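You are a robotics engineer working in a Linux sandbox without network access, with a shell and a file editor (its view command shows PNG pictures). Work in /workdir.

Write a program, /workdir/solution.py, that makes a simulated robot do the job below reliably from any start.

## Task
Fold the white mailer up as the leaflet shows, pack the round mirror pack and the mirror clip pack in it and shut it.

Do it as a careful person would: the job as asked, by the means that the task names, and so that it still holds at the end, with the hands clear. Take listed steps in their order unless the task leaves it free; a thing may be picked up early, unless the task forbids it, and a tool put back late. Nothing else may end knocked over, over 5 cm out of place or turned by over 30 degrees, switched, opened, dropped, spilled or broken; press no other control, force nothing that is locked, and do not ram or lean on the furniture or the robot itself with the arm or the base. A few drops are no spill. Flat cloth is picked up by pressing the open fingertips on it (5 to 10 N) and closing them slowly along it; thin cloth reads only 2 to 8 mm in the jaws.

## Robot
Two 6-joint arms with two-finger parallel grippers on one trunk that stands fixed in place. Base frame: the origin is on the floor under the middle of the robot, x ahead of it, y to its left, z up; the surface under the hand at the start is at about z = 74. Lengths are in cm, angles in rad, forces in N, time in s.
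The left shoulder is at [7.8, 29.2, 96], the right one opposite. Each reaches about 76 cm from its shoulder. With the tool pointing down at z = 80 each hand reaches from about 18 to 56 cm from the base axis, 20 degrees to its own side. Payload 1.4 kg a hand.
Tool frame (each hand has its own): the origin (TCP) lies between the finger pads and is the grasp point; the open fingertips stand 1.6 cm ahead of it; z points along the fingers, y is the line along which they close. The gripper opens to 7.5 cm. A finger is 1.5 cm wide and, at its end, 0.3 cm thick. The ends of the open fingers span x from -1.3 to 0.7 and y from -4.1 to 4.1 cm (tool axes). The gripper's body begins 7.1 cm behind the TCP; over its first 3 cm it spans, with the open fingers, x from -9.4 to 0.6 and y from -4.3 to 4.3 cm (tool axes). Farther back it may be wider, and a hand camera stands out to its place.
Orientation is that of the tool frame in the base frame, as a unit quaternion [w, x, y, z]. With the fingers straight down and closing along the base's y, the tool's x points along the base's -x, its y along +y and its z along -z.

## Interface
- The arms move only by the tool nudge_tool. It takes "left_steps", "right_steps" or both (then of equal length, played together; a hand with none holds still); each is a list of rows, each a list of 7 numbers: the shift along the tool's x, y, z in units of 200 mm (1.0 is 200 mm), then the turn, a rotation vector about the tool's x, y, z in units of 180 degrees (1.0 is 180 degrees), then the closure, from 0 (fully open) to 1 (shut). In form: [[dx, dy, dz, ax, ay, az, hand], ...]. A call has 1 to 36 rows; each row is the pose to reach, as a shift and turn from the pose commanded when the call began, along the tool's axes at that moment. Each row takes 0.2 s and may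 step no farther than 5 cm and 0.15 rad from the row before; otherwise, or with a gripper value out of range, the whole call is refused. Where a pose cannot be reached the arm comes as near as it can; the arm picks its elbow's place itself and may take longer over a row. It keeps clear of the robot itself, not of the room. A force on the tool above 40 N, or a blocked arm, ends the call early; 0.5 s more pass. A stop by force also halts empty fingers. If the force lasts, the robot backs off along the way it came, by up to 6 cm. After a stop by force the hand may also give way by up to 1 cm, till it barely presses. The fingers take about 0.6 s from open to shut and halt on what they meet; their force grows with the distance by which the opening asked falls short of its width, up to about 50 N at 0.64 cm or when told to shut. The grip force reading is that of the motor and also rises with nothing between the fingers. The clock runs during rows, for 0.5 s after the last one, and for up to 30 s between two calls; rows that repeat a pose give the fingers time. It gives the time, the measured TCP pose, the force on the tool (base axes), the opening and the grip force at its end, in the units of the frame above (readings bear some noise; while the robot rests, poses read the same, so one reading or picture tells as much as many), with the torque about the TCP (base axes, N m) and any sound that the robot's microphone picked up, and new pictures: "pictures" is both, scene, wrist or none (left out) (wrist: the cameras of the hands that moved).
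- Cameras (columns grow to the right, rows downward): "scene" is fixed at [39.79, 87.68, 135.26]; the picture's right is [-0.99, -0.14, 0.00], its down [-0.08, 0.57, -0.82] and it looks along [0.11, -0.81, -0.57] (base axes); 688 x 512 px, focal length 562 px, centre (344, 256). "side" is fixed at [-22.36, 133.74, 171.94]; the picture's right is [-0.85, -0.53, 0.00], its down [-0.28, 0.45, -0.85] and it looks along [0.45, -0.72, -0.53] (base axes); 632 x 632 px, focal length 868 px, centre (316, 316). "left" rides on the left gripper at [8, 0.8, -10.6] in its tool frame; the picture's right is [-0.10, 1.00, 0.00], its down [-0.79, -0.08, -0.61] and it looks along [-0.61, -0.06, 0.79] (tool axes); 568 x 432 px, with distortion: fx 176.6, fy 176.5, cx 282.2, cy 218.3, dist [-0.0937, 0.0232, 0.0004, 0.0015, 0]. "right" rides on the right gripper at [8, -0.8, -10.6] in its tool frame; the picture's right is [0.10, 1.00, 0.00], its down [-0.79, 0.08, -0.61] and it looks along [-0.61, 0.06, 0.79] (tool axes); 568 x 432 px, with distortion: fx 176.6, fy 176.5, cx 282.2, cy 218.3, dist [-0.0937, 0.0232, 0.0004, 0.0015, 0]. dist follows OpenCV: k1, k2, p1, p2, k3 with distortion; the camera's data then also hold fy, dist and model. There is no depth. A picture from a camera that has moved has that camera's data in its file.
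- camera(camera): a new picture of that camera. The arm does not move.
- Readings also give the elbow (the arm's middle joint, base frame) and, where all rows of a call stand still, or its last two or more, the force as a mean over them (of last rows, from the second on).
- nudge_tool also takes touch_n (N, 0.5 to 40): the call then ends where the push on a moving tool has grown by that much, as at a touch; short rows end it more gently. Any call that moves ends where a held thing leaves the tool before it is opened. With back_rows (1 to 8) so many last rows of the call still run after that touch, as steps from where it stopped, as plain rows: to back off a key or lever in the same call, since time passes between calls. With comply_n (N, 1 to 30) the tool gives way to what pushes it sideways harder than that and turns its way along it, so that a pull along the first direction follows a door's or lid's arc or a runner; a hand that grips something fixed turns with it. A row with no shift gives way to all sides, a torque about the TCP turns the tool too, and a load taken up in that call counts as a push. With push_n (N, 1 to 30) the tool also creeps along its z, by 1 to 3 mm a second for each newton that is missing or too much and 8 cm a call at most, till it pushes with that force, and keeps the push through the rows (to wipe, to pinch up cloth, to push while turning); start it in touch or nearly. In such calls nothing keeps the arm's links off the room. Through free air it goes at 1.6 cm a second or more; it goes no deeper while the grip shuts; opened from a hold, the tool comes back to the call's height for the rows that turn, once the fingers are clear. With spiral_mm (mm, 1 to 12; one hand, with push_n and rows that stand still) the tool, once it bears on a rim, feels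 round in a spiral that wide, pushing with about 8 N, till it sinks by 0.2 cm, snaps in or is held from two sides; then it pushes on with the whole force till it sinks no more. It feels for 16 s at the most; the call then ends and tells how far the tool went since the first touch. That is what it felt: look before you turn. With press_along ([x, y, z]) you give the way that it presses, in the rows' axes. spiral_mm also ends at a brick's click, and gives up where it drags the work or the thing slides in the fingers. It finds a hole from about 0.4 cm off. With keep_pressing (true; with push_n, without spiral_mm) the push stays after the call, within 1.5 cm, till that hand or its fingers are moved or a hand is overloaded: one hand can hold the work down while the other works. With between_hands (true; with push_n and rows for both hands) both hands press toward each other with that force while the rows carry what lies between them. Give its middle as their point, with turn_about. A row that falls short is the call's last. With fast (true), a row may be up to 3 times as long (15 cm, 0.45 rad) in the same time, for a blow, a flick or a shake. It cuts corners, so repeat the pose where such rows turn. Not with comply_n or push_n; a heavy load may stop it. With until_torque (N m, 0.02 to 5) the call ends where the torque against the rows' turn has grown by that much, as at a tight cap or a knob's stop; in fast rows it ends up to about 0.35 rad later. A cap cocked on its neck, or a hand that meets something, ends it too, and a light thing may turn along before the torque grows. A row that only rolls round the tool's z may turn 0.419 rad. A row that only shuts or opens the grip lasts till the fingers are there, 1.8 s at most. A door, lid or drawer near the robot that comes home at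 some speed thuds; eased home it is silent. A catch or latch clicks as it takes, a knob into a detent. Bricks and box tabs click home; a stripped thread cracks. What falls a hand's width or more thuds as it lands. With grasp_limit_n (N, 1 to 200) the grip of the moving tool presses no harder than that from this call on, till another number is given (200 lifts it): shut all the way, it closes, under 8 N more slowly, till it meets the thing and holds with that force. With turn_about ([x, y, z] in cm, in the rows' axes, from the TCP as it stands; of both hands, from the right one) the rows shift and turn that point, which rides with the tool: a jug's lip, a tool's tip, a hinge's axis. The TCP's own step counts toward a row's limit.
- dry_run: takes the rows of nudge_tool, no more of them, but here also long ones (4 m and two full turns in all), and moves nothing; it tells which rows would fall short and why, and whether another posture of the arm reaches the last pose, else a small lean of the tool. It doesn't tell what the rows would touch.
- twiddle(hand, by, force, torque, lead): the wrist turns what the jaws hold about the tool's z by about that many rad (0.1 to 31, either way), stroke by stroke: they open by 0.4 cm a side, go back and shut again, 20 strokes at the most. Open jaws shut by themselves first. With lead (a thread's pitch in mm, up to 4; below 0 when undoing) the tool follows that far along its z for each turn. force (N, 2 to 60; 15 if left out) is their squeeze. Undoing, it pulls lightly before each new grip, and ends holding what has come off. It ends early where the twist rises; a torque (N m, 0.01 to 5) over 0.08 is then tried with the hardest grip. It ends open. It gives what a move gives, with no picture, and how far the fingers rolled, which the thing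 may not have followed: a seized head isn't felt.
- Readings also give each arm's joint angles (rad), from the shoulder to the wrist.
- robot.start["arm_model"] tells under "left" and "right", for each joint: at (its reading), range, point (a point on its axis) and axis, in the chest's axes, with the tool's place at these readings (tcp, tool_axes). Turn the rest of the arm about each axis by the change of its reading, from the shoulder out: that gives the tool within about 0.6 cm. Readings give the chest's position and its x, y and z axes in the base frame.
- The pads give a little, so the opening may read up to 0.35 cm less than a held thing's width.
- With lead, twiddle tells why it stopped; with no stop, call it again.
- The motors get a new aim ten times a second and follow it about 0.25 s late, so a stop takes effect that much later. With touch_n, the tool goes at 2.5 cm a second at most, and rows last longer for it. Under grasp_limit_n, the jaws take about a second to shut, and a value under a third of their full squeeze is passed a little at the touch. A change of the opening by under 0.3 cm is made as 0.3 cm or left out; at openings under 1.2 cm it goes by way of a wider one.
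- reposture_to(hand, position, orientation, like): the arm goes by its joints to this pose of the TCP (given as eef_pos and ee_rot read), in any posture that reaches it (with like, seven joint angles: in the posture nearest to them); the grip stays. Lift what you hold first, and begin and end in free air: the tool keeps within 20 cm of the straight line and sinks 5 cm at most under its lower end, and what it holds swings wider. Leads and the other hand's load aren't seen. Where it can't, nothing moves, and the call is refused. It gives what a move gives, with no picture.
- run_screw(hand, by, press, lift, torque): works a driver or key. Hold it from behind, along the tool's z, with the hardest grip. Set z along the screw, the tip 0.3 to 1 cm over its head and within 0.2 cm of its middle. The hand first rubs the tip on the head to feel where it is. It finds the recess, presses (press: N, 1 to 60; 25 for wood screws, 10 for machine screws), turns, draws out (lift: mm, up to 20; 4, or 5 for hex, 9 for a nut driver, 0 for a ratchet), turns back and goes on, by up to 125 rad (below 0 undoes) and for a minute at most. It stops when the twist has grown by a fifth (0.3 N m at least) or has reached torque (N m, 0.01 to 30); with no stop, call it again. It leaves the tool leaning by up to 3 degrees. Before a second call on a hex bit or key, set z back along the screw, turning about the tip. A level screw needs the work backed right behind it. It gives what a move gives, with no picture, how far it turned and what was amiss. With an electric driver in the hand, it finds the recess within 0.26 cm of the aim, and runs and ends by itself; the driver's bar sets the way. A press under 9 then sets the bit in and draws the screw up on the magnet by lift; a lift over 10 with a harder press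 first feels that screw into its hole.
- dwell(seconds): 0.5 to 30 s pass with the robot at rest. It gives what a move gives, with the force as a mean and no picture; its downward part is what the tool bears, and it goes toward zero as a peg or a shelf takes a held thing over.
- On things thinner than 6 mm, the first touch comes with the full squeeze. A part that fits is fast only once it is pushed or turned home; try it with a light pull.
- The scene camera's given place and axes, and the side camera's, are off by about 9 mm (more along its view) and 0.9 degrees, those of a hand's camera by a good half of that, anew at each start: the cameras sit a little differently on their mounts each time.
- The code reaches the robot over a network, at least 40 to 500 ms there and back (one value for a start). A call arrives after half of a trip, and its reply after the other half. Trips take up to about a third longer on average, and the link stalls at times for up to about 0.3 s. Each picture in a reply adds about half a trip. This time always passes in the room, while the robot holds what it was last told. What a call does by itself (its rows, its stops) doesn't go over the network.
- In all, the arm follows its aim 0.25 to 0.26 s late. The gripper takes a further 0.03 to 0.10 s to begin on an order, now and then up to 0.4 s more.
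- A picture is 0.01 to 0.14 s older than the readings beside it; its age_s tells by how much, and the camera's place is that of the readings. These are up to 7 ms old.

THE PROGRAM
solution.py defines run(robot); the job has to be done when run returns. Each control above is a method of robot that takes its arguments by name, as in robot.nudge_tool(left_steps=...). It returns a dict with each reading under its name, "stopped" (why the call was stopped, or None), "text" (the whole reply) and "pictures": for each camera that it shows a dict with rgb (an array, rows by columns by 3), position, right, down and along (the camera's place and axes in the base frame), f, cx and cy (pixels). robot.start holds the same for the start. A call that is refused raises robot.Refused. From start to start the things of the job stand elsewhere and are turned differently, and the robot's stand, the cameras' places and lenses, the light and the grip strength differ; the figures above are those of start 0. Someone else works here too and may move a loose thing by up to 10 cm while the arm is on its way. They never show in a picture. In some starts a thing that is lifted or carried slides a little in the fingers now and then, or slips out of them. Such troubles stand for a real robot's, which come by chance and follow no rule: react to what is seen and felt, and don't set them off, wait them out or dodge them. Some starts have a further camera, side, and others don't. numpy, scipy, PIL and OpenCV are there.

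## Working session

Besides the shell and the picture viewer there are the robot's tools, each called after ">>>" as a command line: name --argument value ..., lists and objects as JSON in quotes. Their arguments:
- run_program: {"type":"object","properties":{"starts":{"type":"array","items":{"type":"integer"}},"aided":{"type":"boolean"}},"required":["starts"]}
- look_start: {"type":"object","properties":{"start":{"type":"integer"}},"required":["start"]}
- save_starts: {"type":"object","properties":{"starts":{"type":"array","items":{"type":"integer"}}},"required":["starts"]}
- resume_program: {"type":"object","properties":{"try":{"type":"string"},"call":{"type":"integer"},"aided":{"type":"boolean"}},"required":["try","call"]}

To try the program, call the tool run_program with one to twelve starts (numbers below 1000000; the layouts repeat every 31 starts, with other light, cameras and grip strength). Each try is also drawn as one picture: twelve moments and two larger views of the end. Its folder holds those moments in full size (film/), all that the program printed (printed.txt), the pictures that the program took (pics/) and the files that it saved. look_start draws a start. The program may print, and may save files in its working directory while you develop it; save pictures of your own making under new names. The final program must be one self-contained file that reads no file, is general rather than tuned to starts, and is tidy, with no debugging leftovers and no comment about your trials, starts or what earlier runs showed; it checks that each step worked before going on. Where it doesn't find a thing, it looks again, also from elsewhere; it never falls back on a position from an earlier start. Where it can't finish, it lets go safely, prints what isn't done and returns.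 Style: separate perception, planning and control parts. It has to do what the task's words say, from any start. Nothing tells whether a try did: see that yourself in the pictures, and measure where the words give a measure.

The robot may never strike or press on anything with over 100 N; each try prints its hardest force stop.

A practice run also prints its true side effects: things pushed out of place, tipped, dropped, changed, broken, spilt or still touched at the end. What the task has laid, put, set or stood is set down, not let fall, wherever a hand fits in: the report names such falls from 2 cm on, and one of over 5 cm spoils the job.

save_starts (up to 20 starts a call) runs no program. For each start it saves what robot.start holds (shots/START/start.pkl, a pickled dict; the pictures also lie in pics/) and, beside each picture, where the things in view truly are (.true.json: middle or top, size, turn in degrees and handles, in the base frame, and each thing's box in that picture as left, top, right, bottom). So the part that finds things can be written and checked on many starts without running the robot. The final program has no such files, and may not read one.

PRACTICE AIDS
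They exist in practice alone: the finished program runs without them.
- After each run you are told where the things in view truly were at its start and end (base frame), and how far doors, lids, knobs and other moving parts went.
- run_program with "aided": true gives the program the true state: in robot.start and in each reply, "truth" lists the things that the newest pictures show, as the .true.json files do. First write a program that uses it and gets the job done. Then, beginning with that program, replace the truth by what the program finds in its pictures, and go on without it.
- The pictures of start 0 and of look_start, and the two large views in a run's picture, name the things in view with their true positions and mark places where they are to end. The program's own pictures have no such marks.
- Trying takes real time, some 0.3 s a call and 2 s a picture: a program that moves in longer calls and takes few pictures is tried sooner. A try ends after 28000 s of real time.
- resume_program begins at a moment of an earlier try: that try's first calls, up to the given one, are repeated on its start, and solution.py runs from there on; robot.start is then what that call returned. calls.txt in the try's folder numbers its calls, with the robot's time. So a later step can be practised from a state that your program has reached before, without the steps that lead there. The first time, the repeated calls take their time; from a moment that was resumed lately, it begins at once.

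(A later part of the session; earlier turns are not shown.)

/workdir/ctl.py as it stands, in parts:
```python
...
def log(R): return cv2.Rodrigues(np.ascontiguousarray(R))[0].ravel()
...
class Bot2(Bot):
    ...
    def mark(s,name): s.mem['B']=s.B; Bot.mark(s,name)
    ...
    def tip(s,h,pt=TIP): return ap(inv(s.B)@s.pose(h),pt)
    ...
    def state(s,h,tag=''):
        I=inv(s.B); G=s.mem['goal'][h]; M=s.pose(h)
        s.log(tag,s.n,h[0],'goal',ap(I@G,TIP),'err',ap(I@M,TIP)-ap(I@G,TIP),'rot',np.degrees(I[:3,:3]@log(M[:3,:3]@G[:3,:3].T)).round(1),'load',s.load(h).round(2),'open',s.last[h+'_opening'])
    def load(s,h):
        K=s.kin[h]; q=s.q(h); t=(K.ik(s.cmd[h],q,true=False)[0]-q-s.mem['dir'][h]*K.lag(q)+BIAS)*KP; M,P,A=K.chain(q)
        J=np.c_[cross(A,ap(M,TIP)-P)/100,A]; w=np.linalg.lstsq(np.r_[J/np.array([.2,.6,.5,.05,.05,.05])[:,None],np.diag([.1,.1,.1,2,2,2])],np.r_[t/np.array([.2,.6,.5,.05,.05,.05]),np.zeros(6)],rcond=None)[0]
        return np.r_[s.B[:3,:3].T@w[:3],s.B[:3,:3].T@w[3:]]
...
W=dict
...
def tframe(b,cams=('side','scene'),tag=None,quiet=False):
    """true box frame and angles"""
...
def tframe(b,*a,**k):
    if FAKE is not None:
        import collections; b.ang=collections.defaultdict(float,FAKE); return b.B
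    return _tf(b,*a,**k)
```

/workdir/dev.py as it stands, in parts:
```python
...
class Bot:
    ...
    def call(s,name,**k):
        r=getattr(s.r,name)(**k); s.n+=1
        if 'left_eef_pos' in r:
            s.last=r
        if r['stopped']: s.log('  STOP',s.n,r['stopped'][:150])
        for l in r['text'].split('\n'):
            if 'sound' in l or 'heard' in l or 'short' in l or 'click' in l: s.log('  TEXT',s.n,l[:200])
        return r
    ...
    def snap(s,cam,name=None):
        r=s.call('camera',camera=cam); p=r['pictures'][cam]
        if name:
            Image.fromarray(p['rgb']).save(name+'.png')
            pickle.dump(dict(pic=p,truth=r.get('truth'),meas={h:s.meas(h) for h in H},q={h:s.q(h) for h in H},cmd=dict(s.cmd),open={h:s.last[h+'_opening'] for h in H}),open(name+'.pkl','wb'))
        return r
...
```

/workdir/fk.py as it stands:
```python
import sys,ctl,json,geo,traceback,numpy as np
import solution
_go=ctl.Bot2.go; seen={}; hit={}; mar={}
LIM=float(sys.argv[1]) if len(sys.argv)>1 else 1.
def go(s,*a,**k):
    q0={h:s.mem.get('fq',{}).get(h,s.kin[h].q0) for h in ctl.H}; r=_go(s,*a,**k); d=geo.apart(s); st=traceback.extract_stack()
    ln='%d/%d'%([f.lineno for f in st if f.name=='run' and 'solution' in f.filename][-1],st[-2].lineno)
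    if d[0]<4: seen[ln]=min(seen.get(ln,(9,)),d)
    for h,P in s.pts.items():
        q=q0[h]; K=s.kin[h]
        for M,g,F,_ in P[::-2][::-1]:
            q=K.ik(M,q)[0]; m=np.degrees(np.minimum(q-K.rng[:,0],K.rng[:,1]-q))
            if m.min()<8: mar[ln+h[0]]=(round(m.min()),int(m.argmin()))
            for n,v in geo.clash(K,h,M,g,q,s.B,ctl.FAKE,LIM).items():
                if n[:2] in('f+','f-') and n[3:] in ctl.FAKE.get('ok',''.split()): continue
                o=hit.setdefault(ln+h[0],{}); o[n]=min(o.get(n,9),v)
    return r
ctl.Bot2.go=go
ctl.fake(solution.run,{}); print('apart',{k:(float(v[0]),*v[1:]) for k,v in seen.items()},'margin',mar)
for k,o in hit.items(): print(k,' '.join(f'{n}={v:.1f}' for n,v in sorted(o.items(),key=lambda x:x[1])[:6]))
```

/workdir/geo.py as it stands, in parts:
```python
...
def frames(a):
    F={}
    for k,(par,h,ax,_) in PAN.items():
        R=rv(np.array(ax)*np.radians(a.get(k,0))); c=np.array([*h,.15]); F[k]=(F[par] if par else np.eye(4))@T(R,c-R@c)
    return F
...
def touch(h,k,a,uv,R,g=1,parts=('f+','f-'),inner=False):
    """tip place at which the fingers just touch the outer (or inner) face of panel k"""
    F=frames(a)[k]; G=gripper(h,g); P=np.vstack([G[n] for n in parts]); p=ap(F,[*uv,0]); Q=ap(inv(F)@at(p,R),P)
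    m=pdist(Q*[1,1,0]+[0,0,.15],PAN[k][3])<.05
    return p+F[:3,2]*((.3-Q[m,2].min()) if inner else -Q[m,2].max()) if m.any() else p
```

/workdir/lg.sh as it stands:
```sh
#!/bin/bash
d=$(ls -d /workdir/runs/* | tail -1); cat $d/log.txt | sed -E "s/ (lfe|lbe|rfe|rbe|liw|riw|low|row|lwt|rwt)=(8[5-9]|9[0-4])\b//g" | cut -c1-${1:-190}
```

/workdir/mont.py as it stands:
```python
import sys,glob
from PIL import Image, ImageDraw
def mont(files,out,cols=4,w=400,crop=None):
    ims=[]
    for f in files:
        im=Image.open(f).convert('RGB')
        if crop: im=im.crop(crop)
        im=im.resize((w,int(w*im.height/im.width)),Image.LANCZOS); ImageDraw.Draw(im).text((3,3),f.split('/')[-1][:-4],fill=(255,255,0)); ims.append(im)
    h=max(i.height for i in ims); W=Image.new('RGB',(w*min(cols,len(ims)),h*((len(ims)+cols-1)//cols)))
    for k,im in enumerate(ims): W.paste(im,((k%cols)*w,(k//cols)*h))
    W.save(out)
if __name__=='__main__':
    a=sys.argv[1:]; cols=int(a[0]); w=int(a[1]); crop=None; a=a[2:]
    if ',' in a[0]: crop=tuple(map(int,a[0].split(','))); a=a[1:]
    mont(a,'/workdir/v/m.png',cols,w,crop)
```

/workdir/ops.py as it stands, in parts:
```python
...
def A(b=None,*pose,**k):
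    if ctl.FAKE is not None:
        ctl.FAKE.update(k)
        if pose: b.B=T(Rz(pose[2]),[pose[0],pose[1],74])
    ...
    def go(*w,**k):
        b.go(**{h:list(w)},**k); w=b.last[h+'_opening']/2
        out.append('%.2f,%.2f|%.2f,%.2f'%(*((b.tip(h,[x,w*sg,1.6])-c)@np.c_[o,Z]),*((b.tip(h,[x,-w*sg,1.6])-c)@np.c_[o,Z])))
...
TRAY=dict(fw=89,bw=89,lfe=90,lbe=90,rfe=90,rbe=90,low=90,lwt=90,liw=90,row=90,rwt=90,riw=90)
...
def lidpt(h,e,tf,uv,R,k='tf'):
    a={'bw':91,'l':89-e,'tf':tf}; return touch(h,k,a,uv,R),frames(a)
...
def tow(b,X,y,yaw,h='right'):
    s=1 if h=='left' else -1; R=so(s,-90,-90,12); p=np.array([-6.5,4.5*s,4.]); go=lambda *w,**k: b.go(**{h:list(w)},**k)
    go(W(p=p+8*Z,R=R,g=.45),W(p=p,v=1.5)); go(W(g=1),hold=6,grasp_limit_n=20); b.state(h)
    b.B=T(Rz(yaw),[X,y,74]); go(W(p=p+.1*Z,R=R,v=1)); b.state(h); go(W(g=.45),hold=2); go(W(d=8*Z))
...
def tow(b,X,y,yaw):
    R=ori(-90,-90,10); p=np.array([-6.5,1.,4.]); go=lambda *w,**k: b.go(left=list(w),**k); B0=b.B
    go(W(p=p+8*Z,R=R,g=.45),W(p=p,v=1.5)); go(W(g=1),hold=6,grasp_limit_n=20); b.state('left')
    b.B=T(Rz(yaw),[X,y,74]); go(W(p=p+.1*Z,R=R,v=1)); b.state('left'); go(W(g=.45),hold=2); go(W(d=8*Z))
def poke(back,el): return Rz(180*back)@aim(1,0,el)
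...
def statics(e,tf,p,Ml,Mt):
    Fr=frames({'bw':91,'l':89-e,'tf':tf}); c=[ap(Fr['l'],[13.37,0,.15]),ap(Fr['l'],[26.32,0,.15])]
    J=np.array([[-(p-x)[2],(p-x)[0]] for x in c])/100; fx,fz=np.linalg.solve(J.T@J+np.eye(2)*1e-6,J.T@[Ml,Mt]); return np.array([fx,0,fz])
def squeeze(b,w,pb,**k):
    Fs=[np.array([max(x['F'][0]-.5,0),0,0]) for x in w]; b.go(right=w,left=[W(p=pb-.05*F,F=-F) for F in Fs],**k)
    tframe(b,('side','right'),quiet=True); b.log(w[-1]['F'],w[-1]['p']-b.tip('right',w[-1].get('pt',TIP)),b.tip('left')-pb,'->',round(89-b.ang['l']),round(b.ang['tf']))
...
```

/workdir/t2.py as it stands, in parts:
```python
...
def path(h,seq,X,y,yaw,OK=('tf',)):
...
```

>>> resume_program --try "055_start1" --call 561 --aided true

```text
start 1: the program ran to its end; ended at 976 s after 44 calls; force stops 0; side effects: none; picture: runs/064_start1/film.png
truly, at the start (base frame, cm): white mailer middle [41.9, 0.4, 74.1], turned -102.0 degrees; round mirror pack middle [47.3, 37.3, 75.0], turned 138.0 degrees; white mailer inside top [42.3, 0.3, 74.3], turned -102.0 degrees; mirror clip pack middle [47.7, -33.3, 75.0], turned -54.0 degrees; white mailer right front ear middle [29.4, -10.8, 74.1], turned to -0.0 degrees (shut 90.0, open 0.0); white mailer left front ear middle [35.0, 15.6, 74.1], turned to -0.0 degrees (shut 90.0, open 0.0); white mailer right outer wall middle [38.9, -13.5, 74.1], turned to 0.0 degrees (shut 90.0, open 0.0); white mailer right wall top middle [38.1, -17.1, 74.1], turned to 0.0 degrees (shut 90.0, open 0.0); white mailer left wall top middle [45.6, 17.9, 74.1], turned to 0.0 degrees (shut 90.0, open 0.0); white mailer left outer wall middle [44.8, 14.3, 74.1], turned to 0.0 degrees (shut 90.0, open 0.0); white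 mailer right inner wall middle [37.4, -20.7, 74.1], turned to 0.0 degrees (shut 90.0, open 0.0); white mailer left inner wall middle [46.3, 21.4, 74.1], turned to 0.0 degrees (shut 90.0, open 0.0); white mailer front wall middle [32.1, 2.4, 74.1], turned to 0.0 degrees (shut 90.0, open 0.0); white mailer right back ear middle [48.7, -14.9, 74.1], turned to 0.0 degrees (shut 90.0, open 0.0); white mailer left back ear middle [54.3, 11.5, 74.1], turned to 0.0 degrees (shut 90.0, open 0.0); white mailer back wall middle [51.7, -1.7, 74.1], turned to -0.0 degrees (shut 90.0, open 0.0)
truly, at the end (base frame, cm): white mailer middle [43.0, -1.9, 74.1], turned -75.0 degrees; round mirror pack middle [42.0, 2.2, 75.3], turned 104.0 degrees; white mailer inside top [43.4, -1.8, 74.3], turned -75.0 degrees; mirror clip pack middle [43.9, -5.7, 75.3], turned 103.0 degrees; white mailer left lid wing middle [46.6, 8.7, 87.9], turned to 97.1 degrees (shut 90.0, open 0.0); white mailer tuck flap middle [51.3, 0.3, 95.7], turned to 54.4 degrees (shut 90.0, open 0.0); white mailer right wall top middle [45.7, -12.1, 80.9], turned to 85.5 degrees (shut 90.0, open 0.0); white mailer lid middle [51.3, 0.3, 87.1], turned to -16.5 degrees (shut 90.0, open 0.0); white mailer right front ear middle [42.1, -13.0, 77.4], turned to 89.6 degrees (shut 90.0, open 0.0); white mailer left wall top middle [40.4, 8.3, 80.9], turned to 90.1 degrees (shut 90.0, open 0.0); white mailer right outer wall middle [45.8, -12.4, 77.5], turned to 89.6 degrees (shut 90.0, open 0.0); white mailer right lid wing middle [51.4, -9.5, 87.9], turned to 96.0 degrees (shut 90.0, open 0.0); white mailer right inner wall middle [45.6, -11.7, 77.6], turned to 93.9 degrees (shut 90.0, open 0.0); white mailer left outer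 wall middle [40.3, 8.6, 77.5], turned to 89.6 degrees (shut 90.0, open 0.0); white mailer left inner wall middle [40.5, 7.9, 77.5], turned to 89.3 degrees (shut 90.0, open 0.0); white mailer back wall middle [49.5, -0.2, 77.5], turned to 89.8 degrees (shut 90.0, open 0.0)
truly, parts that move: white mailer right front ear turns from 90 (shut) to 0 (open) degrees: -0 at the start, -0 to 89.6 on the way, 89.6 at the end; white mailer left front ear turns from 90 (shut) to 0 (open) degrees: -0 at the start, -0 to 89.6 on the way, 89.6 at the end; white mailer right outer wall turns from 90 (shut) to 0 (open) degrees: 0 at the start, 0 to 89.6 on the way, 89.6 at the end; white mailer right wall top turns from 90 (shut) to 0 (open) degrees: 0 at the start, 0 to 85.5 on the way, 85.5 at the end; white mailer left wall top turns from 90 (shut) to 0 (open) degrees: 0 at the start, 0 to 90.3 on the way, 90.1 at the end; white mailer left outer wall turns from 90 (shut) to 0 (open) degrees: 0 at the start, 0 to 89.6 on the way, 89.6 at the end; white mailer right inner wall turns from 90 (shut) to 0 (open) degrees: 0 at the start, 0 to 93.9 on the way, 93.9 at the end; white mailer left inner wall turns from 90 (shut) to 0 (open) degrees: 0 at the start, 0 to 89.3 on the way, 89.3 at the end
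```

```bash
cd /workdir; ./lg.sh 170
```

```text
T 564 [42.5  3.3] -4.8 bw=90 llw=97 l=-17 rlw=96
 567 l goal [-6.5  1.   4. ] err [-0.12 -0.09 -0.14] rot [ 0.2 -0.1  0.2] load [ 0.79  1.05  0.81 -0.2   0.22 -0.1 ] open 0.24
 568 l goal [-6.5  1.   4.1] err [-0.15 -0.01 -0.03] rot [ 0.1 -0.2 -0.6] load [ 0.83 -0.1   0.29  0.05  0.21  0.05] open 0.24
T 574 [43.1 -1.9] 15.2 bw=90 fw=90 llw=97 l=-17 rlw=96
T 578 [43.  -1.9] 14.9 bw=90 fw=90 llw=97 l=-18 rlw=96
 579 l goal [11.32  6.   22.92] err [-0.21  0.01 -0.07] rot [ 0.3  0.3 -0.3] load [ 1.02 -0.87 -0.18 -0.25  0.12  0.1 ] open 5.95
 581 l goal [11.32  6.   22.92] err [-0.1  -0.1  -0.25] rot [0.3 0.4 0.2] load [-0.23  1.25  0.55  0.09 -0.06 -0.12] open 0.24
T 584 [43.  -1.9] 14.9 bw=90 fw=90 llw=97 l=-17 rlw=96
 585 l goal [ 6.32  6.   22.73] err [ 0.02  0.18 -0.28] rot [0.5 1.2 0.7] load [ 2.34 -0.2  -0.68 -0.17 -0.41 -0.15] open 0.24
T 588 [43.  -1.9] 14.7 bw=90 fw=90 llw=97 l=-8 rlw=96 tf=42
 589 l goal [ 7.11  6.   20.22] err [ 0.41  0.2  -0.34] rot [0.6 0.5 0.9] load [-0.18  1.38  0.13 -0.07 -0.34  0.2 ] open 0.24
T 592 [43.  -1.9] 14.7 bw=90 fw=90 llw=97 l=-19 rlw=96 tf=92
T 599 [43.1 -1.9] 14.7 bw=90 fw=90 llw=97 rlw=96 tf=54
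T 604 [43.  -1.9] 14.7 bw=90 llw=97 l=-16 rlw=96 tf=54
MARK m20 call 605
MARK end call 605
```

```bash
cd /workdir; cat >> ops.py <<'E'
def swing(b,e1=38):
    e0=89-b.ang['l']
    def wp(e,f=1):
        R=Rz(15)@poke(1,np.interp(e,[0,110],[72,16])); p,F=lidpt('left',e,0,(23,0),R,'l'); Fv=f*F['l'][:3,2]*np.interp(e,[0,e0-15,e0],[3.5,1.3,0]); return W(p=p+.08*Fv,R=R,g=1,F=Fv,v=1.2)
    x=wp(e0+10); R=poke(0,38); p=touch('right','fw',{'fw':90},(-10.5,0),R,0)
    b.go(left=[W(p=[-6,1,22],R=Rz(-90)@Ry(-10)@Rx(-20)@DOWN),W(p=[-3,0,30],R=Rz(15)@poke(1,48)),W(p=[16,0,29],R=Rz(15)@poke(1,30)),{**x,'p':x['p']+[4,0,3],'v':3},x])
    b.go(right=[W(p=p+[-5,0,4],R=R,g=0),W(p=p+[-1.5,0,0]),W(p=p,v=1)])
    b.go(left=[wp(e) for e in np.linspace(e0,e1,7)]); b.state('left'); tframe(b,('side','left','right'))
    b.go(left=[wp(e,0) for e in (46,54,62,70)]+[W(p=[12,0,14],R=poke(1,45))],right=[W(),W(),W(),W(),W(d=[-6,0,3])])
def backstop(b):
    R=poke(1,36); p=touch('left','bw',{'bw':90},(12,0),R,0); b.go(left=[W(p=p+[3,0,1],R=R,g=0),W(p=p,v=1)]); b.state('left'); return p
def steer(b,pb,r=4.3):
    e0=89-b.ang['l']; t0=b.ang['tf']; add=np.zeros(3)
    def wp(e,tf,f=1,off=0):
        R=Ry(-np.interp(tf-e,[0,80],[8,50]))@Rz(-90)@Ry(-8)@DOWN; p,Fr=lidpt('right',e,tf,(26.32+r,0),R)
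        F=f*statics(e,tf,p,.0067*max(e0+12-e,0),.0067*max(tf-t0+8,0)); return W(p=p+.08*F-off*Fr['tf'][:3,2],R=R,g=1,F=F+add,v=.8)
    b.go(right=[W(p=[-16,0,20],R=poke(0,70),g=1),{**wp(e0,t0,0,3),'v':3},wp(e0,t0,0,.5)])
    for seg in (((e0-8,t0+2),(42,t0+6),(35,70)),((34,85),),((34,100),),((34,113),),((27,114),(21,110))):
        w=[wp(*x) for x in seg]; squeeze(b,w,pb); add+=np.clip(1.5*(w[-1]['p']-b.tip('right')+(b.tip('left')-pb)*[1,0,0])*[1,0,1],-1.2,1.2)
        if seg[0][1]==113: b.snap('right','r1'); b.snap('side','s1')
    b.snap('right','r2'); b.go(right=[W(d=[-1,0,0.3],F=[3,0,0],v=.6),W(d=[-2,0,1],v=1)],left=[W(F=[-3,0,0]),W()]); tframe(b,('side','right')); b.snap('side','s2')
def shut(b):
    R=Ry(-8)@Rz(-90)@Ry(-8)@DOWN; e0=89-b.ang['l']; P=[lidpt('right',e,90,(24,0),R,'l')[0] for e in np.linspace(e0,0,4)]
    b.go(right=[W(p=P[0]+[-5,0,3],R=R),W(p=P[0]+[0,0,2])]+[W(p=p,F=[0,0,-2*i],v=.6) for i,p in enumerate(P)]+[W(F=[0,0,-14],v=1)]); b.state('right'); tframe(b,('side','right'))
    b.call('dwell',seconds=25); b.go(right=[W(v=1),W(d=[0,0,6])],left=[W(),W(d=[5,0,5])]); tframe(b,('side','right')); b.call('dwell',seconds=25); tframe(b,('side','right'))
E
cat > solution.py <<'E'
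import sys; sys.path.insert(0,'/workdir')
from ops import *
ALL=('side','left','right')
@guard
def run(robot):
    b=Bot2(robot,'/workdir/runs/064_start1/m20.pkl'); b.dry=False; A(**TRAY,l=-16,tf=54,llw=96,rlw=98,ok=['l','tf','fw','bw']); b.B=tframe(b,ALL); b.ang['l']=-16
    b.go(left=W(p=[-8,12,16],R=ori(-90,-90,10))); b.go(right=W(p=[-10,-34,12],R=ori(30,45,10))); tow(b,37,-1,90); b.B=tframe(b,ALL); b.ang['l']=-16
    swing(b); A(l=30); b.B=tframe(b,ALL); pb=backstop(b); tframe(b,ALL); b.mark('m21')
    steer(b,pb); A(l=69,tf=98); tframe(b,ALL); b.mark('m22'); shut(b)
E
python3 fk.py
```

```text
fake ok
apart {} margin {}
7/345l cam:l=0.0 cam:llw=0.0
8/356l body:tf=0.0 wrist:tf=0.0 cam:tf=0.0 cam:l=0.9
8/357l body:tf=0.0 wrist:tf=0.1
```

>>> resume_program --try "064_start1" --call 605 --aided true

```text
start 1: the program ran to its end; ended at 1102 s after 64 calls; force stops 0; side effects: none; picture: runs/065_start1/film.png
truly, at the start (base frame, cm): white mailer middle [41.9, 0.4, 74.1], turned -102.0 degrees; round mirror pack middle [47.3, 37.3, 75.0], turned 138.0 degrees; white mailer inside top [42.3, 0.3, 74.3], turned -102.0 degrees; mirror clip pack middle [47.7, -33.3, 75.0], turned -54.0 degrees; white mailer right front ear middle [29.4, -10.8, 74.1], turned to -0.0 degrees (shut 90.0, open 0.0); white mailer left front ear middle [35.0, 15.6, 74.1], turned to -0.0 degrees (shut 90.0, open 0.0); white mailer right outer wall middle [38.9, -13.5, 74.1], turned to 0.0 degrees (shut 90.0, open 0.0); white mailer right wall top middle [38.1, -17.1, 74.1], turned to 0.0 degrees (shut 90.0, open 0.0); white mailer left wall top middle [45.6, 17.9, 74.1], turned to 0.0 degrees (shut 90.0, open 0.0); white mailer left outer wall middle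 [44.8, 14.3, 74.1], turned to 0.0 degrees (shut 90.0, open 0.0); white mailer right inner wall middle [37.4, -20.7, 74.1], turned to 0.0 degrees (shut 90.0, open 0.0); white mailer left inner wall middle [46.3, 21.4, 74.1], turned to 0.0 degrees (shut 90.0, open 0.0); white mailer front wall middle [32.1, 2.4, 74.1], turned to 0.0 degrees (shut 90.0, open 0.0); white mailer right back ear middle [48.7, -14.9, 74.1], turned to 0.0 degrees (shut 90.0, open 0.0); white mailer left back ear middle [54.3, 11.5, 74.1], turned to 0.0 degrees (shut 90.0, open 0.0); white mailer back wall middle [51.7, -1.7, 74.1], turned to -0.0 degrees (shut 90.0, open 0.0)
truly, at the end (base frame, cm): white mailer middle [38.1, 0.0, 74.1], turned -4.0 degrees; round mirror pack middle [33.9, 0.5, 75.3], turned 175.0 degrees; white mailer inside top [38.2, 0.4, 74.3], turned -4.0 degrees; mirror clip pack middle [42.2, -0.4, 75.3], turned 174.0 degrees; white mailer tuck flap middle [38.1, 0.2, 93.5], turned to 68.5 degrees (shut 90.0, open 0.0); white mailer lid middle [38.5, 5.0, 87.1], turned to 17.5 degrees (shut 90.0, open 0.0); white mailer back wall middle [38.7, 6.7, 77.5], turned to 88.9 degrees (shut 90.0, open 0.0); white mailer left lid wing middle [29.0, 3.3, 86.5], turned to 96.8 degrees (shut 90.0, open 0.0); white mailer front wall middle [37.6, -6.6, 77.5], turned to 88.9 degrees (shut 90.0, open 0.0); white mailer right lid wing middle [47.7, 1.8, 86.5], turned to 95.8 degrees (shut 90.0, open 0.0); white mailer left wall top middle [27.6, 0.9, 80.9], turned to 89.4 degrees (shut 90.0, open 0.0); white mailer right wall top middle [48.6, -0.8, 80.9], turned to 85.3 degrees (shut 90.0, open 0.0); white mailer left front ear middle [27.4, -2.8, 77.4], turned to 89.6 degrees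 (shut 90.0, open 0.0); white mailer left inner wall middle [28.0, 0.8, 77.6], turned to 90.0 degrees (shut 90.0, open 0.0); white mailer right front ear middle [48.3, -4.5, 77.4], turned to 89.6 degrees (shut 90.0, open 0.0); white mailer left outer wall middle [27.3, 0.9, 77.5], turned to 89.6 degrees (shut 90.0, open 0.0)
truly, parts that move: white mailer right front ear turns from 90 (shut) to 0 (open) degrees: -0 at the start, -0 to 89.6 on the way, 89.6 at the end; white mailer left front ear turns from 90 (shut) to 0 (open) degrees: -0 at the start, -0 to 89.6 on the way, 89.6 at the end; white mailer right outer wall turns from 90 (shut) to 0 (open) degrees: 0 at the start, 0 to 89.6 on the way, 89.6 at the end; white mailer right wall top turns from 90 (shut) to 0 (open) degrees: 0 at the start, 0 to 85.5 on the way, 85.3 at the end; white mailer left wall top turns from 90 (shut) to 0 (open) degrees: 0 at the start, 0 to 90.3 on the way, 89.4 at the end; white mailer left outer wall turns from 90 (shut) to 0 (open) degrees: 0 at the start, 0 to 89.6 on the way, 89.6 at the end; white mailer right inner wall turns from 90 (shut) to 0 (open) degrees: 0 at the start, 0 to 94 on the way, 94 at the end; white mailer left inner wall turns from 90 (shut) to 0 (open) degrees: 0 at the start, 0 to 90 on the way, 90 at the end
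```

```bash
cd /workdir; ./lg.sh 170
```

```text
T 608 [43.  -1.9] 14.7 bw=90 llw=97 l=-16 rlw=96 tf=54
 612 l goal [-6.5  1.   4. ] err [-0.14 -0.   -0.17] rot [ 0.1 -0.2  0.2] load [ 1.08 -0.03  1.01  0.1   0.3  -0.08] open 0.24
 613 l goal [-6.5  1.   4.1] err [ 0.27  0.19 -0.1 ] rot [ 0.5 -0.4 -0.5] load [-0.82 -0.1   0.36  0.   -0.18  0.1 ] open 0.24
T 618 [37.2 -0.1] 89.2 bw=90 fw=89 llw=97 l=-17 rlw=96
 621 l goal [-1.06 -0.   12.79] err [ 0.2  -0.51  1.2 ] rot [-1.3  0.6  0.8] load [-4.88 -1.92 -6.69  0.18 -0.1  -0.11] open 0.0
T 624 [38. -0.] 86.6 bw=91 fw=90 llw=97 l=44 rlw=96 tf=40
T 628 [38. -0.] 86.6 bw=91 fw=90 llw=97 l=16 rlw=96 tf=44
 629 l goal [7.24 0.   5.5 ] err [ 0.15 -0.07 -0.08] rot [-0.3 -0.7  0.1] load [ 0.22 -0.27 -0.3   0.06  0.21 -0.05] open 7.49
T 632 [38. -0.] 86.6 bw=91 fw=90 llw=97 l=16 rlw=96 tf=44
MARK m21 call 632
[ 4.    0.   -3.78] [-0.6  -0.6  -0.02] [-0.6   0.01 -0.  ] -> 40 85
[ 5.15  0.   -4.4 ] [-0.42 -0.78  0.32] [-0.63  0.02  0.01] -> 36 97
[ 6.22  0.   -4.52] [-0.67 -0.64  0.41] [-1.48  0.4   0.37] -> 65 57
[ 7.21  0.   -4.58] [-0.84 -0.91  0.39] [-1.82  0.23  0.58] -> 65 57
[ 6.34  0.   -2.05] [-1.35 -0.43 -0.65] [-1.81  0.23  0.56] -> 65 57
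T 654 [37.9 -1.2] 84.4 bw=91 fw=90 llw=97 l=24 rlw=96 tf=57
T 658 [37.9 -1.2] 84.4 bw=91 fw=90 llw=97 l=24 rlw=96 tf=57
MARK m22 call 658
 660 r goal [-4.1  -0.    7.16] err [-1.66  0.96 -2.12] rot [2.3 3.8 0.3] load [ 0.54  1.19 -5.85 -0.12  0.16 -0.09] open 0.0
T 662 [38.  -0.1] 85.3 bw=89 fw=88 llw=97 l=34 rlw=96 tf=115
T 666 [38.1  0. ] 85.6 bw=89 fw=89 llw=97 l=18 rlw=96 tf=68
T 669 [38.1  0. ] 85.6 bw=89 fw=89 llw=97 l=18 rlw=96 tf=68
MARK end call 669
```

View /workdir/runs/065_start1/film.png

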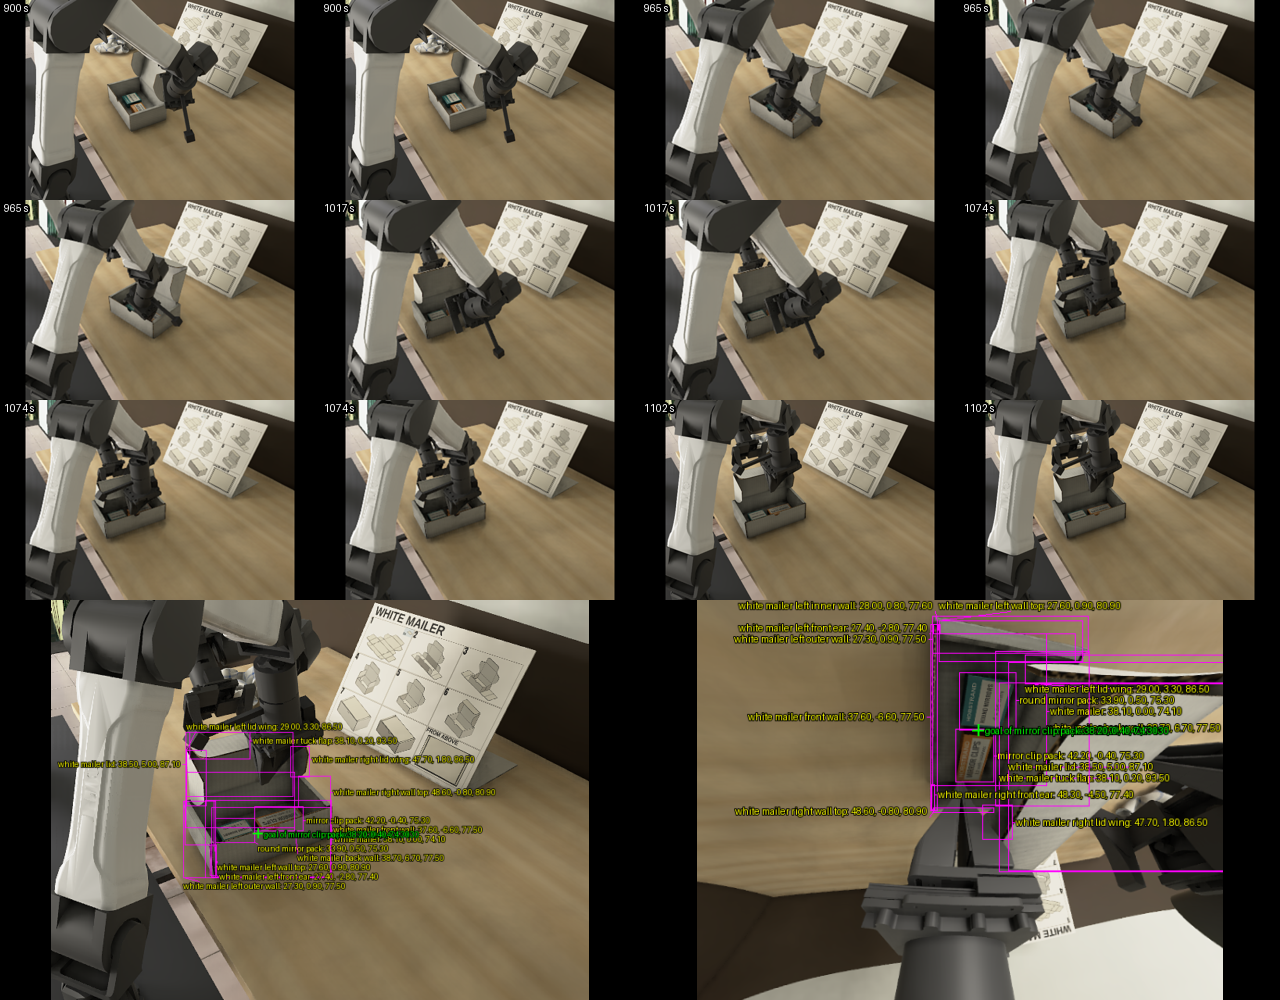

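```bash
cd /workdir; cat >> ops.py <<'E'
def steer(b,pb,r=3.6):
    e0=89-b.ang['l']; t0=b.ang['tf']; add=np.zeros(3)
    def wp(e,tf,f=1,off=0):
        R=Ry(-np.interp(tf-e,[0,80],[8,50]))@Rz(-90)@Ry(-8)@DOWN; p,Fr=lidpt('right',e,tf,(26.32+r,0),R)
        F=f*statics(e,tf,p,.0067*max(e0+12-e,0),.0055*max(tf-t0+8,0)); return W(p=p+.06*F-off*Fr['tf'][:3,2],R=R,g=1,F=F+add,v=.8)
    b.go(right=[W(p=[-16,0,22],R=poke(0,70),g=1),{**wp(e0,t0,0,3),'v':3},wp(e0,t0,0,.5)])
    for i,x in enumerate(((e0-8,t0+2),(54,t0+6),(44,t0+12),(36,66),(35,78),(34,90),(34,100),(34,110),(27,110),(21,106))):
        w=[wp(*x)]; squeeze(b,w,pb); tp=ap(inv(frames({'bw':91,'l':b.ang['l'],'tf':b.ang['tf']})['tf']),b.tip('right')); b.log('   ',x,'r',tp-[26.32,0,0],b.load('right')[:3],b.load('left')[:3]); b.snap('right','r%d'%i)
    b.go(right=[W(d=[-1,0,0.3],F=[3,0,0],v=.6),W(d=[-2,0,1],v=1)],left=[W(F=[-3,0,0]),W()]); tframe(b,('side','right')); b.snap('side','s2')
E
cat > solution.py <<'E'
import sys; sys.path.insert(0,'/workdir')
from ops import *
ALL=('side','left','right')
@guard
def run(robot):
    b=Bot2(robot,'/workdir/runs/065_start1/m21.pkl'); b.dry=False; A(**TRAY,l=16,tf=54,llw=96,rlw=98,ok=['l','tf','fw','bw']); b.B=tframe(b,ALL); pb=ap(inv(b.B)@b.mem['goal']['left'],TIP)
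    steer(b,pb); A(l=69,tf=98); tframe(b,ALL); b.mark('m22')
E
python3 fk.py
```

```text
fake ok
apart {} margin {}
```

>>> resume_program --try "065_start1" --call 632 --aided true

```text
start 1: the program ran to its end; ended at 1046 s after 51 calls; force stops 0; side effects: none; picture: runs/066_start1/film.png
truly, at the start (base frame, cm): white mailer middle [41.9, 0.4, 74.1], turned -102.0 degrees; round mirror pack middle [47.3, 37.3, 75.0], turned 138.0 degrees; white mailer inside top [42.3, 0.3, 74.3], turned -102.0 degrees; mirror clip pack middle [47.7, -33.3, 75.0], turned -54.0 degrees; white mailer right front ear middle [29.4, -10.8, 74.1], turned to -0.0 degrees (shut 90.0, open 0.0); white mailer left front ear middle [35.0, 15.6, 74.1], turned to -0.0 degrees (shut 90.0, open 0.0); white mailer right outer wall middle [38.9, -13.5, 74.1], turned to 0.0 degrees (shut 90.0, open 0.0); white mailer right wall top middle [38.1, -17.1, 74.1], turned to 0.0 degrees (shut 90.0, open 0.0); white mailer left wall top middle [45.6, 17.9, 74.1], turned to 0.0 degrees (shut 90.0, open 0.0); white mailer left outer wall middle [44.8, 14.3, 74.1], turned to 0.0 degrees (shut 90.0, open 0.0); white mailer right inner wall middle [37.4, -20.7, 74.1], turned to 0.0 degrees (shut 90.0, open 0.0); white mailer left inner wall middle [46.3, 21.4, 74.1], turned to 0.0 degrees (shut 90.0, open 0.0); white mailer front wall middle [32.1, 2.4, 74.1], turned to 0.0 degrees (shut 90.0, open 0.0); white mailer right back ear middle [48.7, -14.9, 74.1], turned to 0.0 degrees (shut 90.0, open 0.0); white mailer left back ear middle [54.3, 11.5, 74.1], turned to 0.0 degrees (shut 90.0, open 0.0); white mailer back wall middle [51.7, -1.7, 74.1], turned to -0.0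 degrees (shut 90.0, open 0.0)
truly, at the end (base frame, cm): white mailer middle [37.7, -2.5, 74.1], turned -7.0 degrees; round mirror pack middle [33.4, -1.8, 75.3], turned 172.0 degrees; mirror clip pack middle [41.7, -3.0, 75.3], turned 172.0 degrees; white mailer back wall middle [38.5, 4.0, 77.5], turned to 91.1 degrees (shut 90.0, open 0.0); white mailer front wall middle [36.8, -9.1, 77.5], turned to 89.8 degrees (shut 90.0, open 0.0); white mailer lid middle [38.1, 1.1, 86.7], turned to 25.5 degrees (shut 90.0, open 0.0); white mailer tuck flap middle [37.4, -4.8, 92.7], turned to 58.3 degrees (shut 90.0, open 0.0); white mailer right lid wing middle [47.2, -2.4, 85.6], turned to 95.8 degrees (shut 90.0, open 0.0); white mailer left lid wing middle [28.5, 0.0, 85.6], turned to 96.8 degrees (shut 90.0, open 0.0); white mailer left front ear middle [26.8, -4.8, 77.4], turned to 89.6 degrees (shut 90.0, open 0.0); white mailer left wall top middle [27.2, -1.2, 80.9], turned to 89.9 degrees (shut 90.0, open 0.0); white mailer right inner wall middle [47.7, -3.8, 77.6], turned to 93.9 degrees (shut 90.0, open 0.0); white mailer left inner wall middle [27.6, -1.2, 77.5], turned to 89.5 degrees (shut 90.0, open 0.0); white mailer left outer wall middle [26.9, -1.1, 77.5], turned to 89.6 degrees (shut 90.0, open 0.0); white mailer right outer wall middle [48.4, -3.9, 77.5], turned to 89.6 degrees (shut 90.0, open 0.0)
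truly, parts that move: white mailer right front ear turns from 90 (shut) to 0 (open) degrees: -0 at the start, -0 to 89.6 on the way, 89.6 at the end; white mailer left front ear turns from 90 (shut) to 0 (open) degrees: -0 at the start, -0 to 89.6 on the way, 89.6 at the end; white mailer right outer wall turns from 90 (shut) to 0 (open) degrees: 0 at the start, 0 to 89.6 on the way, 89.6 at the end; white mailer right wall top turns from 90 (shut) to 0 (open) degrees: 0 at the start, 0 to 85.5 on the way, 85.4 at the end; white mailer left wall top turns from 90 (shut) to 0 (open) degrees: 0 at the start, 0 to 90.1 on the way, 89.9 at the end; white mailer left outer wall turns from 90 (shut) to 0 (open) degrees: 0 at the start, 0 to 89.6 on the way, 89.6 at the end; white mailer right inner wall turns from 90 (shut) to 0 (open) degrees: 0 at the start, 0 to 93.9 on the way, 93.9 at the end; white mailer left inner wall turns from 90 (shut) to 0 (open) degrees: 0 at the start, 0 to 89.5 on the way, 89.5 at the end
```

```bash
cd /workdir; ./lg.sh 170; cd runs/066_start1; python3 ../../mont.py 4 380 100,0,480,330 r0.png r2.png r3.png r4.png r5.png r6.png r7.png r9.png
```

```text
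T 635 [38. -0.] 86.6 bw=91 fw=90 llw=97 l=16 rlw=96 tf=44
[ 0.15  0.   -1.74] [-0.01 -0.43  0.37] [ 0.14  0.   -0.21] -> 66 55
    (64.6, 45.9) r [ 3.63  0.43 -0.08] [ 0.23 -1.12  0.28] [ 0.61 -0.08  0.56]
[ 0.39  0.   -2.22] [-0.19 -0.46  0.3 ] [ 0.13  0.02 -0.23] -> 56 58
    (54, 49.9) r [3.63 0.46 0.06] [-0.75 -0.31 -1.48] [ 0.8  -0.13  0.75]
[ 1.21  0.   -2.91] [-0.24 -0.53  0.11] [ 0.03  0.01 -0.18] -> 46 62
    (44, 55.9) r [3.71 0.53 0.19] [-0.21 -1.3  -2.37] [0.54 0.01 0.42]
[ 2.95  0.   -3.67] [-0.3  -0.62  0.11] [-0.52  0.05 -0.07] -> 38 73
    (36, 66) r [3.75 0.62 0.19] [ 0.94 -1.01 -3.31] [1.13 0.02 1.53]
[ 4.84  0.   -4.34] [-0.29 -0.81  0.37] [-0.67  0.11  0.04] -> 36 86
    (35, 78) r [3.8  0.81 0.25] [ 2.17 -1.3  -2.3 ] [-0.63  0.09  1.33]
[ 6.64  0.   -4.87] [-0.43 -0.84  0.38] [-0.72  0.11  0.06] -> 36 102
    (34, 90) r [4.16 0.84 0.12] [ 2.6  -0.98 -2.86] [-2.94  0.01  1.3 ]
[ 8.14  0.   -5.37] [-1.11 -0.92  0.42] [-2.59  0.76  1.01] -> 62 58
    (34, 100) r [4.34 0.92 8.54] [ 0.38  0.47 -0.29] [ 1.15 -0.71  2.05]
[ 9.79  0.   -5.97] [-1.37 -1.15  0.25] [-2.89  0.83  1.28] -> 64 62
    (34, 110) r [4.02 1.15 8.64] [-0.32 -0.5  -1.13] [-0.79 -0.77  1.96]
[10.35  0.   -5.09] [-1.65 -0.99 -0.1 ] [-3.41  0.91  1.52] -> 64 58
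    (27, 110) r [3.45 0.99 9.94] [-0.99  0.22 -0.43] [ 0.68 -0.7   2.56]
[10.    0.   -4.18] [-1.85 -0.89 -0.47] [-3.41  0.9   1.52] -> 64 58
    (21, 106) r [ 3.63  0.89 10.8 ] [-1.11  0.29 -0.1 ] [ 1.15 -0.63  2.6 ]
T 679 [37.7 -2.5] 82.6 bw=91 fw=90 llw=97 l=26 rlw=96 tf=58
T 683 [37.7 -2.5] 82.6 bw=91 fw=90 llw=97 l=26 rlw=96 tf=58
MARK m22 call 683
MARK end call 683
```

View /workdir/v/m.png

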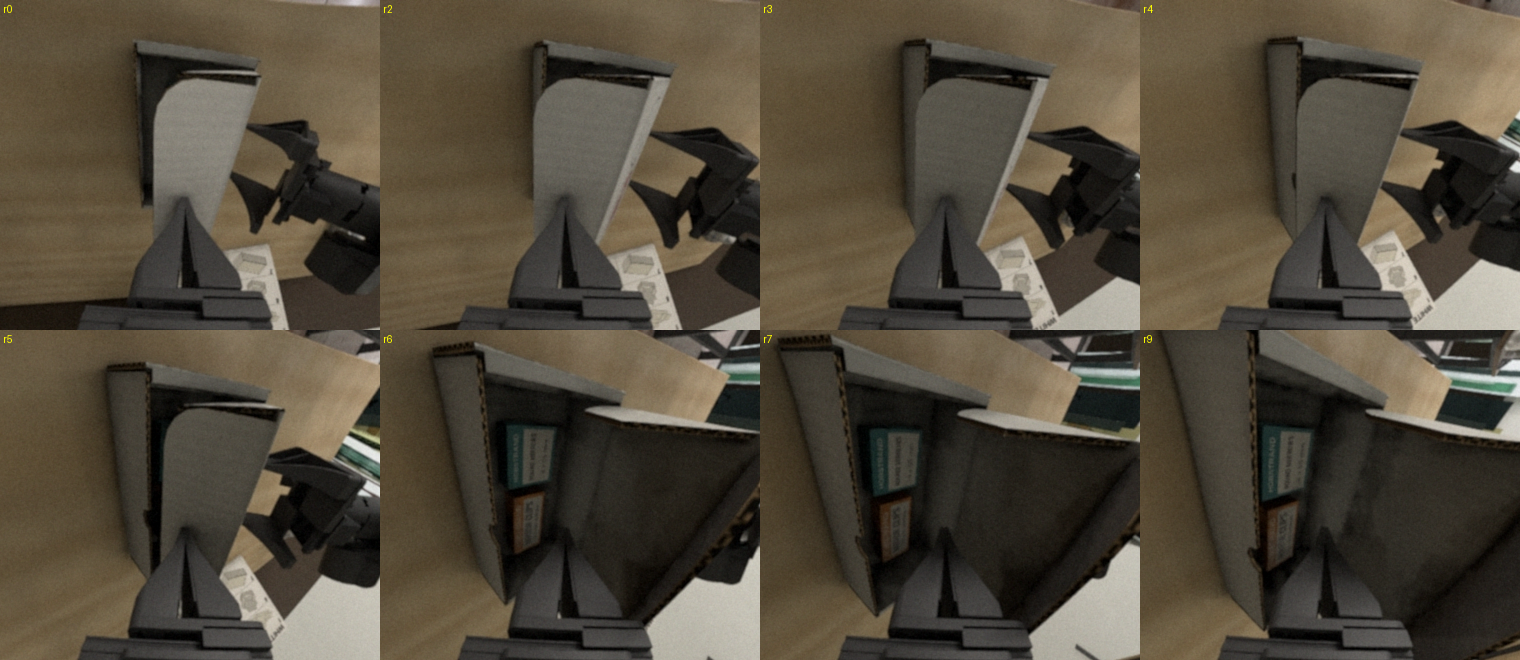

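```bash
cd /workdir; cat >> ops.py <<'E'
def swing(b,e1=12):
    e0=89-b.ang['l']
    def wp(e,f=1):
        R=Rz(15)@poke(1,np.interp(e,[0,110],[72,16])); p,F=lidpt('left',e,0,(23,0),R,'l'); Fv=f*F['l'][:3,2]*np.interp(e,[0,e0-15,e0],[3.5,1.3,0]); return W(p=p+.08*Fv,R=R,g=1,F=Fv,v=1.2)
    x=wp(e0+10); R=poke(0,38); p=touch('right','fw',{'fw':90},(-9.8,0),R,0)
    b.go(left=[W(p=[-6,1,22],R=Rz(-90)@Ry(-10)@Rx(-20)@DOWN),W(p=[-3,0,30],R=Rz(15)@poke(1,48)),W(p=[16,0,29],R=Rz(15)@poke(1,30)),{**x,'p':x['p']+[4,0,3],'v':3},x])
    b.go(right=[W(p=p+[-5,0,4],R=R,g=0),W(p=p+[-1.5,0,0]),W(p=p,v=1)])
    b.go(left=[wp(e) for e in np.linspace(e0,60,6)]); b.state('left'); tframe(b,('side','left','right'))
    b.go(right=W(d=[-10,0,3]))
    b.go(left=[wp(e) for e in np.linspace(50,e1,5)]); b.state('left'); tframe(b,('side','left','right')); b.call('dwell',seconds=5)
    b.go(left=[wp(e,0) for e in (24,36,48,60)]+[W(p=[12,0,13],R=poke(1,45))])
def corner(e,tf,r=4.,s=4.,lean=15,w=None,el=None):
    Fr=frames({'bw':91,'l':89-e,'tf':tf}); pA=ap(Fr['tf'],[26.32+r,0,0]); pB=ap(Fr['l'],[26.32-s,0,0]); d=pB-pA
    el0=90-np.degrees(np.arctan2(d[2],d[0])); R=Ry(-(90-min(el0,100) if el is None else 90-el))@Rz(-90)@Ry(-lean)@DOWN; sg=np.sign(R[0,1]); w=min(np.linalg.norm(d),7.5) if w is None else w
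    FA=Fr['tf'][:3,2]*max(tf-50,0)*.1; FB=Fr['l'][:3,2]*np.interp(e,[0,35,55],[4,1.5,0]); F=(FA*.6+FB) if el is None else FB
    return W(pt=[.45,(-sg if el is None else sg)*w/2,1.6],p=(pA if el is None else pB)+.06*F,R=R,g=1-w/7.5,F=F,v=.8)
def tuckin(b,pb):
    e0=89-b.ang['l']; t0=b.ang['tf']; x=corner(e0,t0)
    b.go(right=[W(p=[-16,0,20],R=poke(0,70),g=0),{**x,'p':x['p']+3*Z,'v':3},{**x,'p':x['p']+.5*Z}],grasp_limit_n=40)
    for i,x in enumerate(((42,60),(36,72),(35,86),(35,100),(35,112),(28,112),(21,108))):
        squeeze(b,[corner(*x)],pb); Fr=frames({'bw':91,'l':b.ang['l'],'tf':b.ang['tf']}); w=b.last['right_opening']/2; sg=np.sign(corner(*x)['R'][0,1])
        b.log('   ',x,'A',ap(inv(Fr['tf']),b.tip('right',[.45,-sg*w,1.6]))-[26.32,0,0],'B',ap(inv(Fr['l']),b.tip('right',[.45,sg*w,1.6]))-[26.32,0,0],2*w,b.load('right')[:3]); b.snap('right','r%d'%i)
    squeeze(b,[corner(20,100,w=7.5,el=55),corner(10,90,w=7.5,el=58)],pb); x=corner(0,90,w=7.5,el=60); squeeze(b,[x,{**x,'F':-14*Z}],pb); b.snap('right','r7')
    b.call('dwell',seconds=25); b.go(right=[W(v=1),W(d=[0,0,6])],left=[W(),W(d=[5,0,5])]); tframe(b,('side','right')); b.call('dwell',seconds=25); tframe(b,('side','right'))
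E
cat > solution.py <<'E'
import sys; sys.path.insert(0,'/workdir')
from ops import *
ALL=('side','left','right')
@guard
def run(robot):
    b=Bot2(robot,'/workdir/runs/064_start1/m20.pkl'); b.dry=False; A(**TRAY,l=-16,tf=54,llw=96,rlw=98,ok=['l','tf','fw','bw']); b.B=tframe(b,ALL); b.ang['l']=-16
    b.go(left=W(p=[-8,12,16],R=ori(-90,-90,10))); b.go(right=W(p=[-10,-34,12],R=ori(30,45,10))); tow(b,37,-3,90); b.B=tframe(b,ALL); b.ang['l']=-16
    swing(b); A(l=40); b.B=tframe(b,ALL); pb=backstop(b); tframe(b,ALL); b.mark('m21')
    tuckin(b,pb)
E
python3 fk.py; python3 -c "
from ops import *
for x in ((50,54),(42,60),(36,72),(35,100),(35,112),(21,108)): c=corner(*x); print(x,c['p'],c['R'][:,2],c['g'],c['F'])"
```

```text
fake ok
apart {} margin {}
7/345l cam:l=0.0 cam:llw=0.0
8/390l body:tf=0.0
8/392l body:tf=0.0 wrist:tf=0.0 cam:tf=0.0 cam:l=0.0
8/393l cam:l=0.0 cam:tf=0.0 body:tf=0.0 wrist:tf=0.0
9/317r body:tf=0.0
9/406r body:tf=0.0
(50, 54) [-5.81  0.   16.63] [-0.17 -0.26 -0.95] 0.03143342087615908 [-0.27  0.   -0.48]
(42, 60) [-6.97  0.   14.36] [-0.17 -0.26 -0.95] 0.056239569296599234 [-0.47  0.   -1.3 ]
(36, 72) [-7.27  0.   12.12] [-0.   -0.26 -0.97] 0.11353712924169057 [-0.06  0.   -2.22]
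(35, 100) [-5.79  0.   10.59] [ 0.25 -0.26 -0.93] 0.2837181052762666 [ 1.86  0.   -2.5 ]
(35, 112) [-4.96  0.   10.31] [ 0.35 -0.26 -0.9 ] 0.3703660667290024 [ 2.76  0.   -2.07]
(21, 108) [-5.76  0.    7.37] [ 0.53 -0.26 -0.81] 0.34066838444636394 [ 2.58  0.   -2.52]
```

>>> resume_program --try "064_start1" --call 605 --aided true

```text
start 1: the program ran to its end; ended at 1106 s after 76 calls; force stops 0; side effects: mailer flap is still touched; picture: runs/067_start1/film.png
truly, at the start (base frame, cm): white mailer middle [41.9, 0.4, 74.1], turned -102.0 degrees; round mirror pack middle [47.3, 37.3, 75.0], turned 138.0 degrees; white mailer inside top [42.3, 0.3, 74.3], turned -102.0 degrees; mirror clip pack middle [47.7, -33.3, 75.0], turned -54.0 degrees; white mailer right front ear middle [29.4, -10.8, 74.1], turned to -0.0 degrees (shut 90.0, open 0.0); white mailer left front ear middle [35.0, 15.6, 74.1], turned to -0.0 degrees (shut 90.0, open 0.0); white mailer right outer wall middle [38.9, -13.5, 74.1], turned to 0.0 degrees (shut 90.0, open 0.0); white mailer right wall top middle [38.1, -17.1, 74.1], turned to 0.0 degrees (shut 90.0, open 0.0); white mailer left wall top middle [45.6, 17.9, 74.1], turned to 0.0 degrees (shut 90.0, open 0.0); white mailer left outer wall middle [44.8, 14.3, 74.1], turned to 0.0 degrees (shut 90.0, open 0.0); white mailer right inner wall middle [37.4, -20.7, 74.1], turned to 0.0 degrees (shut 90.0, open 0.0); white mailer left inner wall middle [46.3, 21.4, 74.1], turned to 0.0 degrees (shut 90.0, open 0.0); white mailer front wall middle [32.1, 2.4, 74.1], turned to 0.0 degrees (shut 90.0, open 0.0); white mailer right back ear middle [48.7, -14.9, 74.1], turned to 0.0 degrees (shut 90.0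, open 0.0); white mailer left back ear middle [54.3, 11.5, 74.1], turned to 0.0 degrees (shut 90.0, open 0.0); white mailer back wall middle [51.7, -1.7, 74.1], turned to -0.0 degrees (shut 90.0, open 0.0)
truly, at the end (base frame, cm): white mailer middle [37.5, -1.2, 74.1], turned 0.0 degrees; round mirror pack middle [33.2, -1.3, 75.3], turned 179.0 degrees; white mailer tuck flap middle [37.5, -8.9, 85.0], turned to 56.9 degrees (shut 90.0, open 0.0); white mailer lid middle [37.5, -0.5, 83.7], turned to 62.9 degrees (shut 90.0, open 0.0); white mailer front wall middle [37.5, -7.8, 77.5], turned to 90.7 degrees (shut 90.0, open 0.0); white mailer back wall middle [37.6, 5.4, 77.5], turned to 90.9 degrees (shut 90.0, open 0.0); white mailer left lid wing middle [28.1, -1.7, 81.5], turned to 96.9 degrees (shut 90.0, open 0.0); white mailer left wall top middle [27.0, -1.2, 80.9], turned to 89.8 degrees (shut 90.0, open 0.0); white mailer left front ear middle [27.0, -4.8, 77.3], turned to 89.6 degrees (shut 90.0, open 0.0); white mailer left inner wall middle [27.4, -1.2, 77.6], turned to 89.5 degrees (shut 90.0, open 0.0); white mailer left outer wall middle [26.7, -1.2, 77.5], turned to 89.6 degrees (shut 90.0, open 0.0); white mailer right outer wall middle [48.4, -1.2, 77.5], turned to 89.6 degrees (shut 90.0, open 0.0)
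truly, parts that move: white mailer right front ear turns from 90 (shut) to 0 (open) degrees: -0 at the start, -0 to 89.6 on the way, 89.6 at the end; white mailer left front ear turns from 90 (shut) to 0 (open) degrees: -0 at the start, -0 to 89.6 on the way, 89.6 at the end; white mailer right outer wall turns from 90 (shut) to 0 (open) degrees: 0 at the start, 0 to 89.6 on the way, 89.6 at the end; white mailer right wall top turns from 90 (shut) to 0 (open) degrees: 0 at the start, 0 to 85.5 on the way, 85.4 at the end; white mailer left wall top turns from 90 (shut) to 0 (open) degrees: 0 at the start, 0 to 90.1 on the way, 89.8 at the end; white mailer left outer wall turns from 90 (shut) to 0 (open) degrees: 0 at the start, 0 to 89.6 on the way, 89.6 at the end; white mailer right inner wall turns from 90 (shut) to 0 (open) degrees: 0 at the start, 0 to 93.9 on the way, 93.9 at the end; white mailer left inner wall turns from 90 (shut) to 0 (open) degrees: 0 at the start, 0 to 89.5 on the way, 89.5 at the end
```

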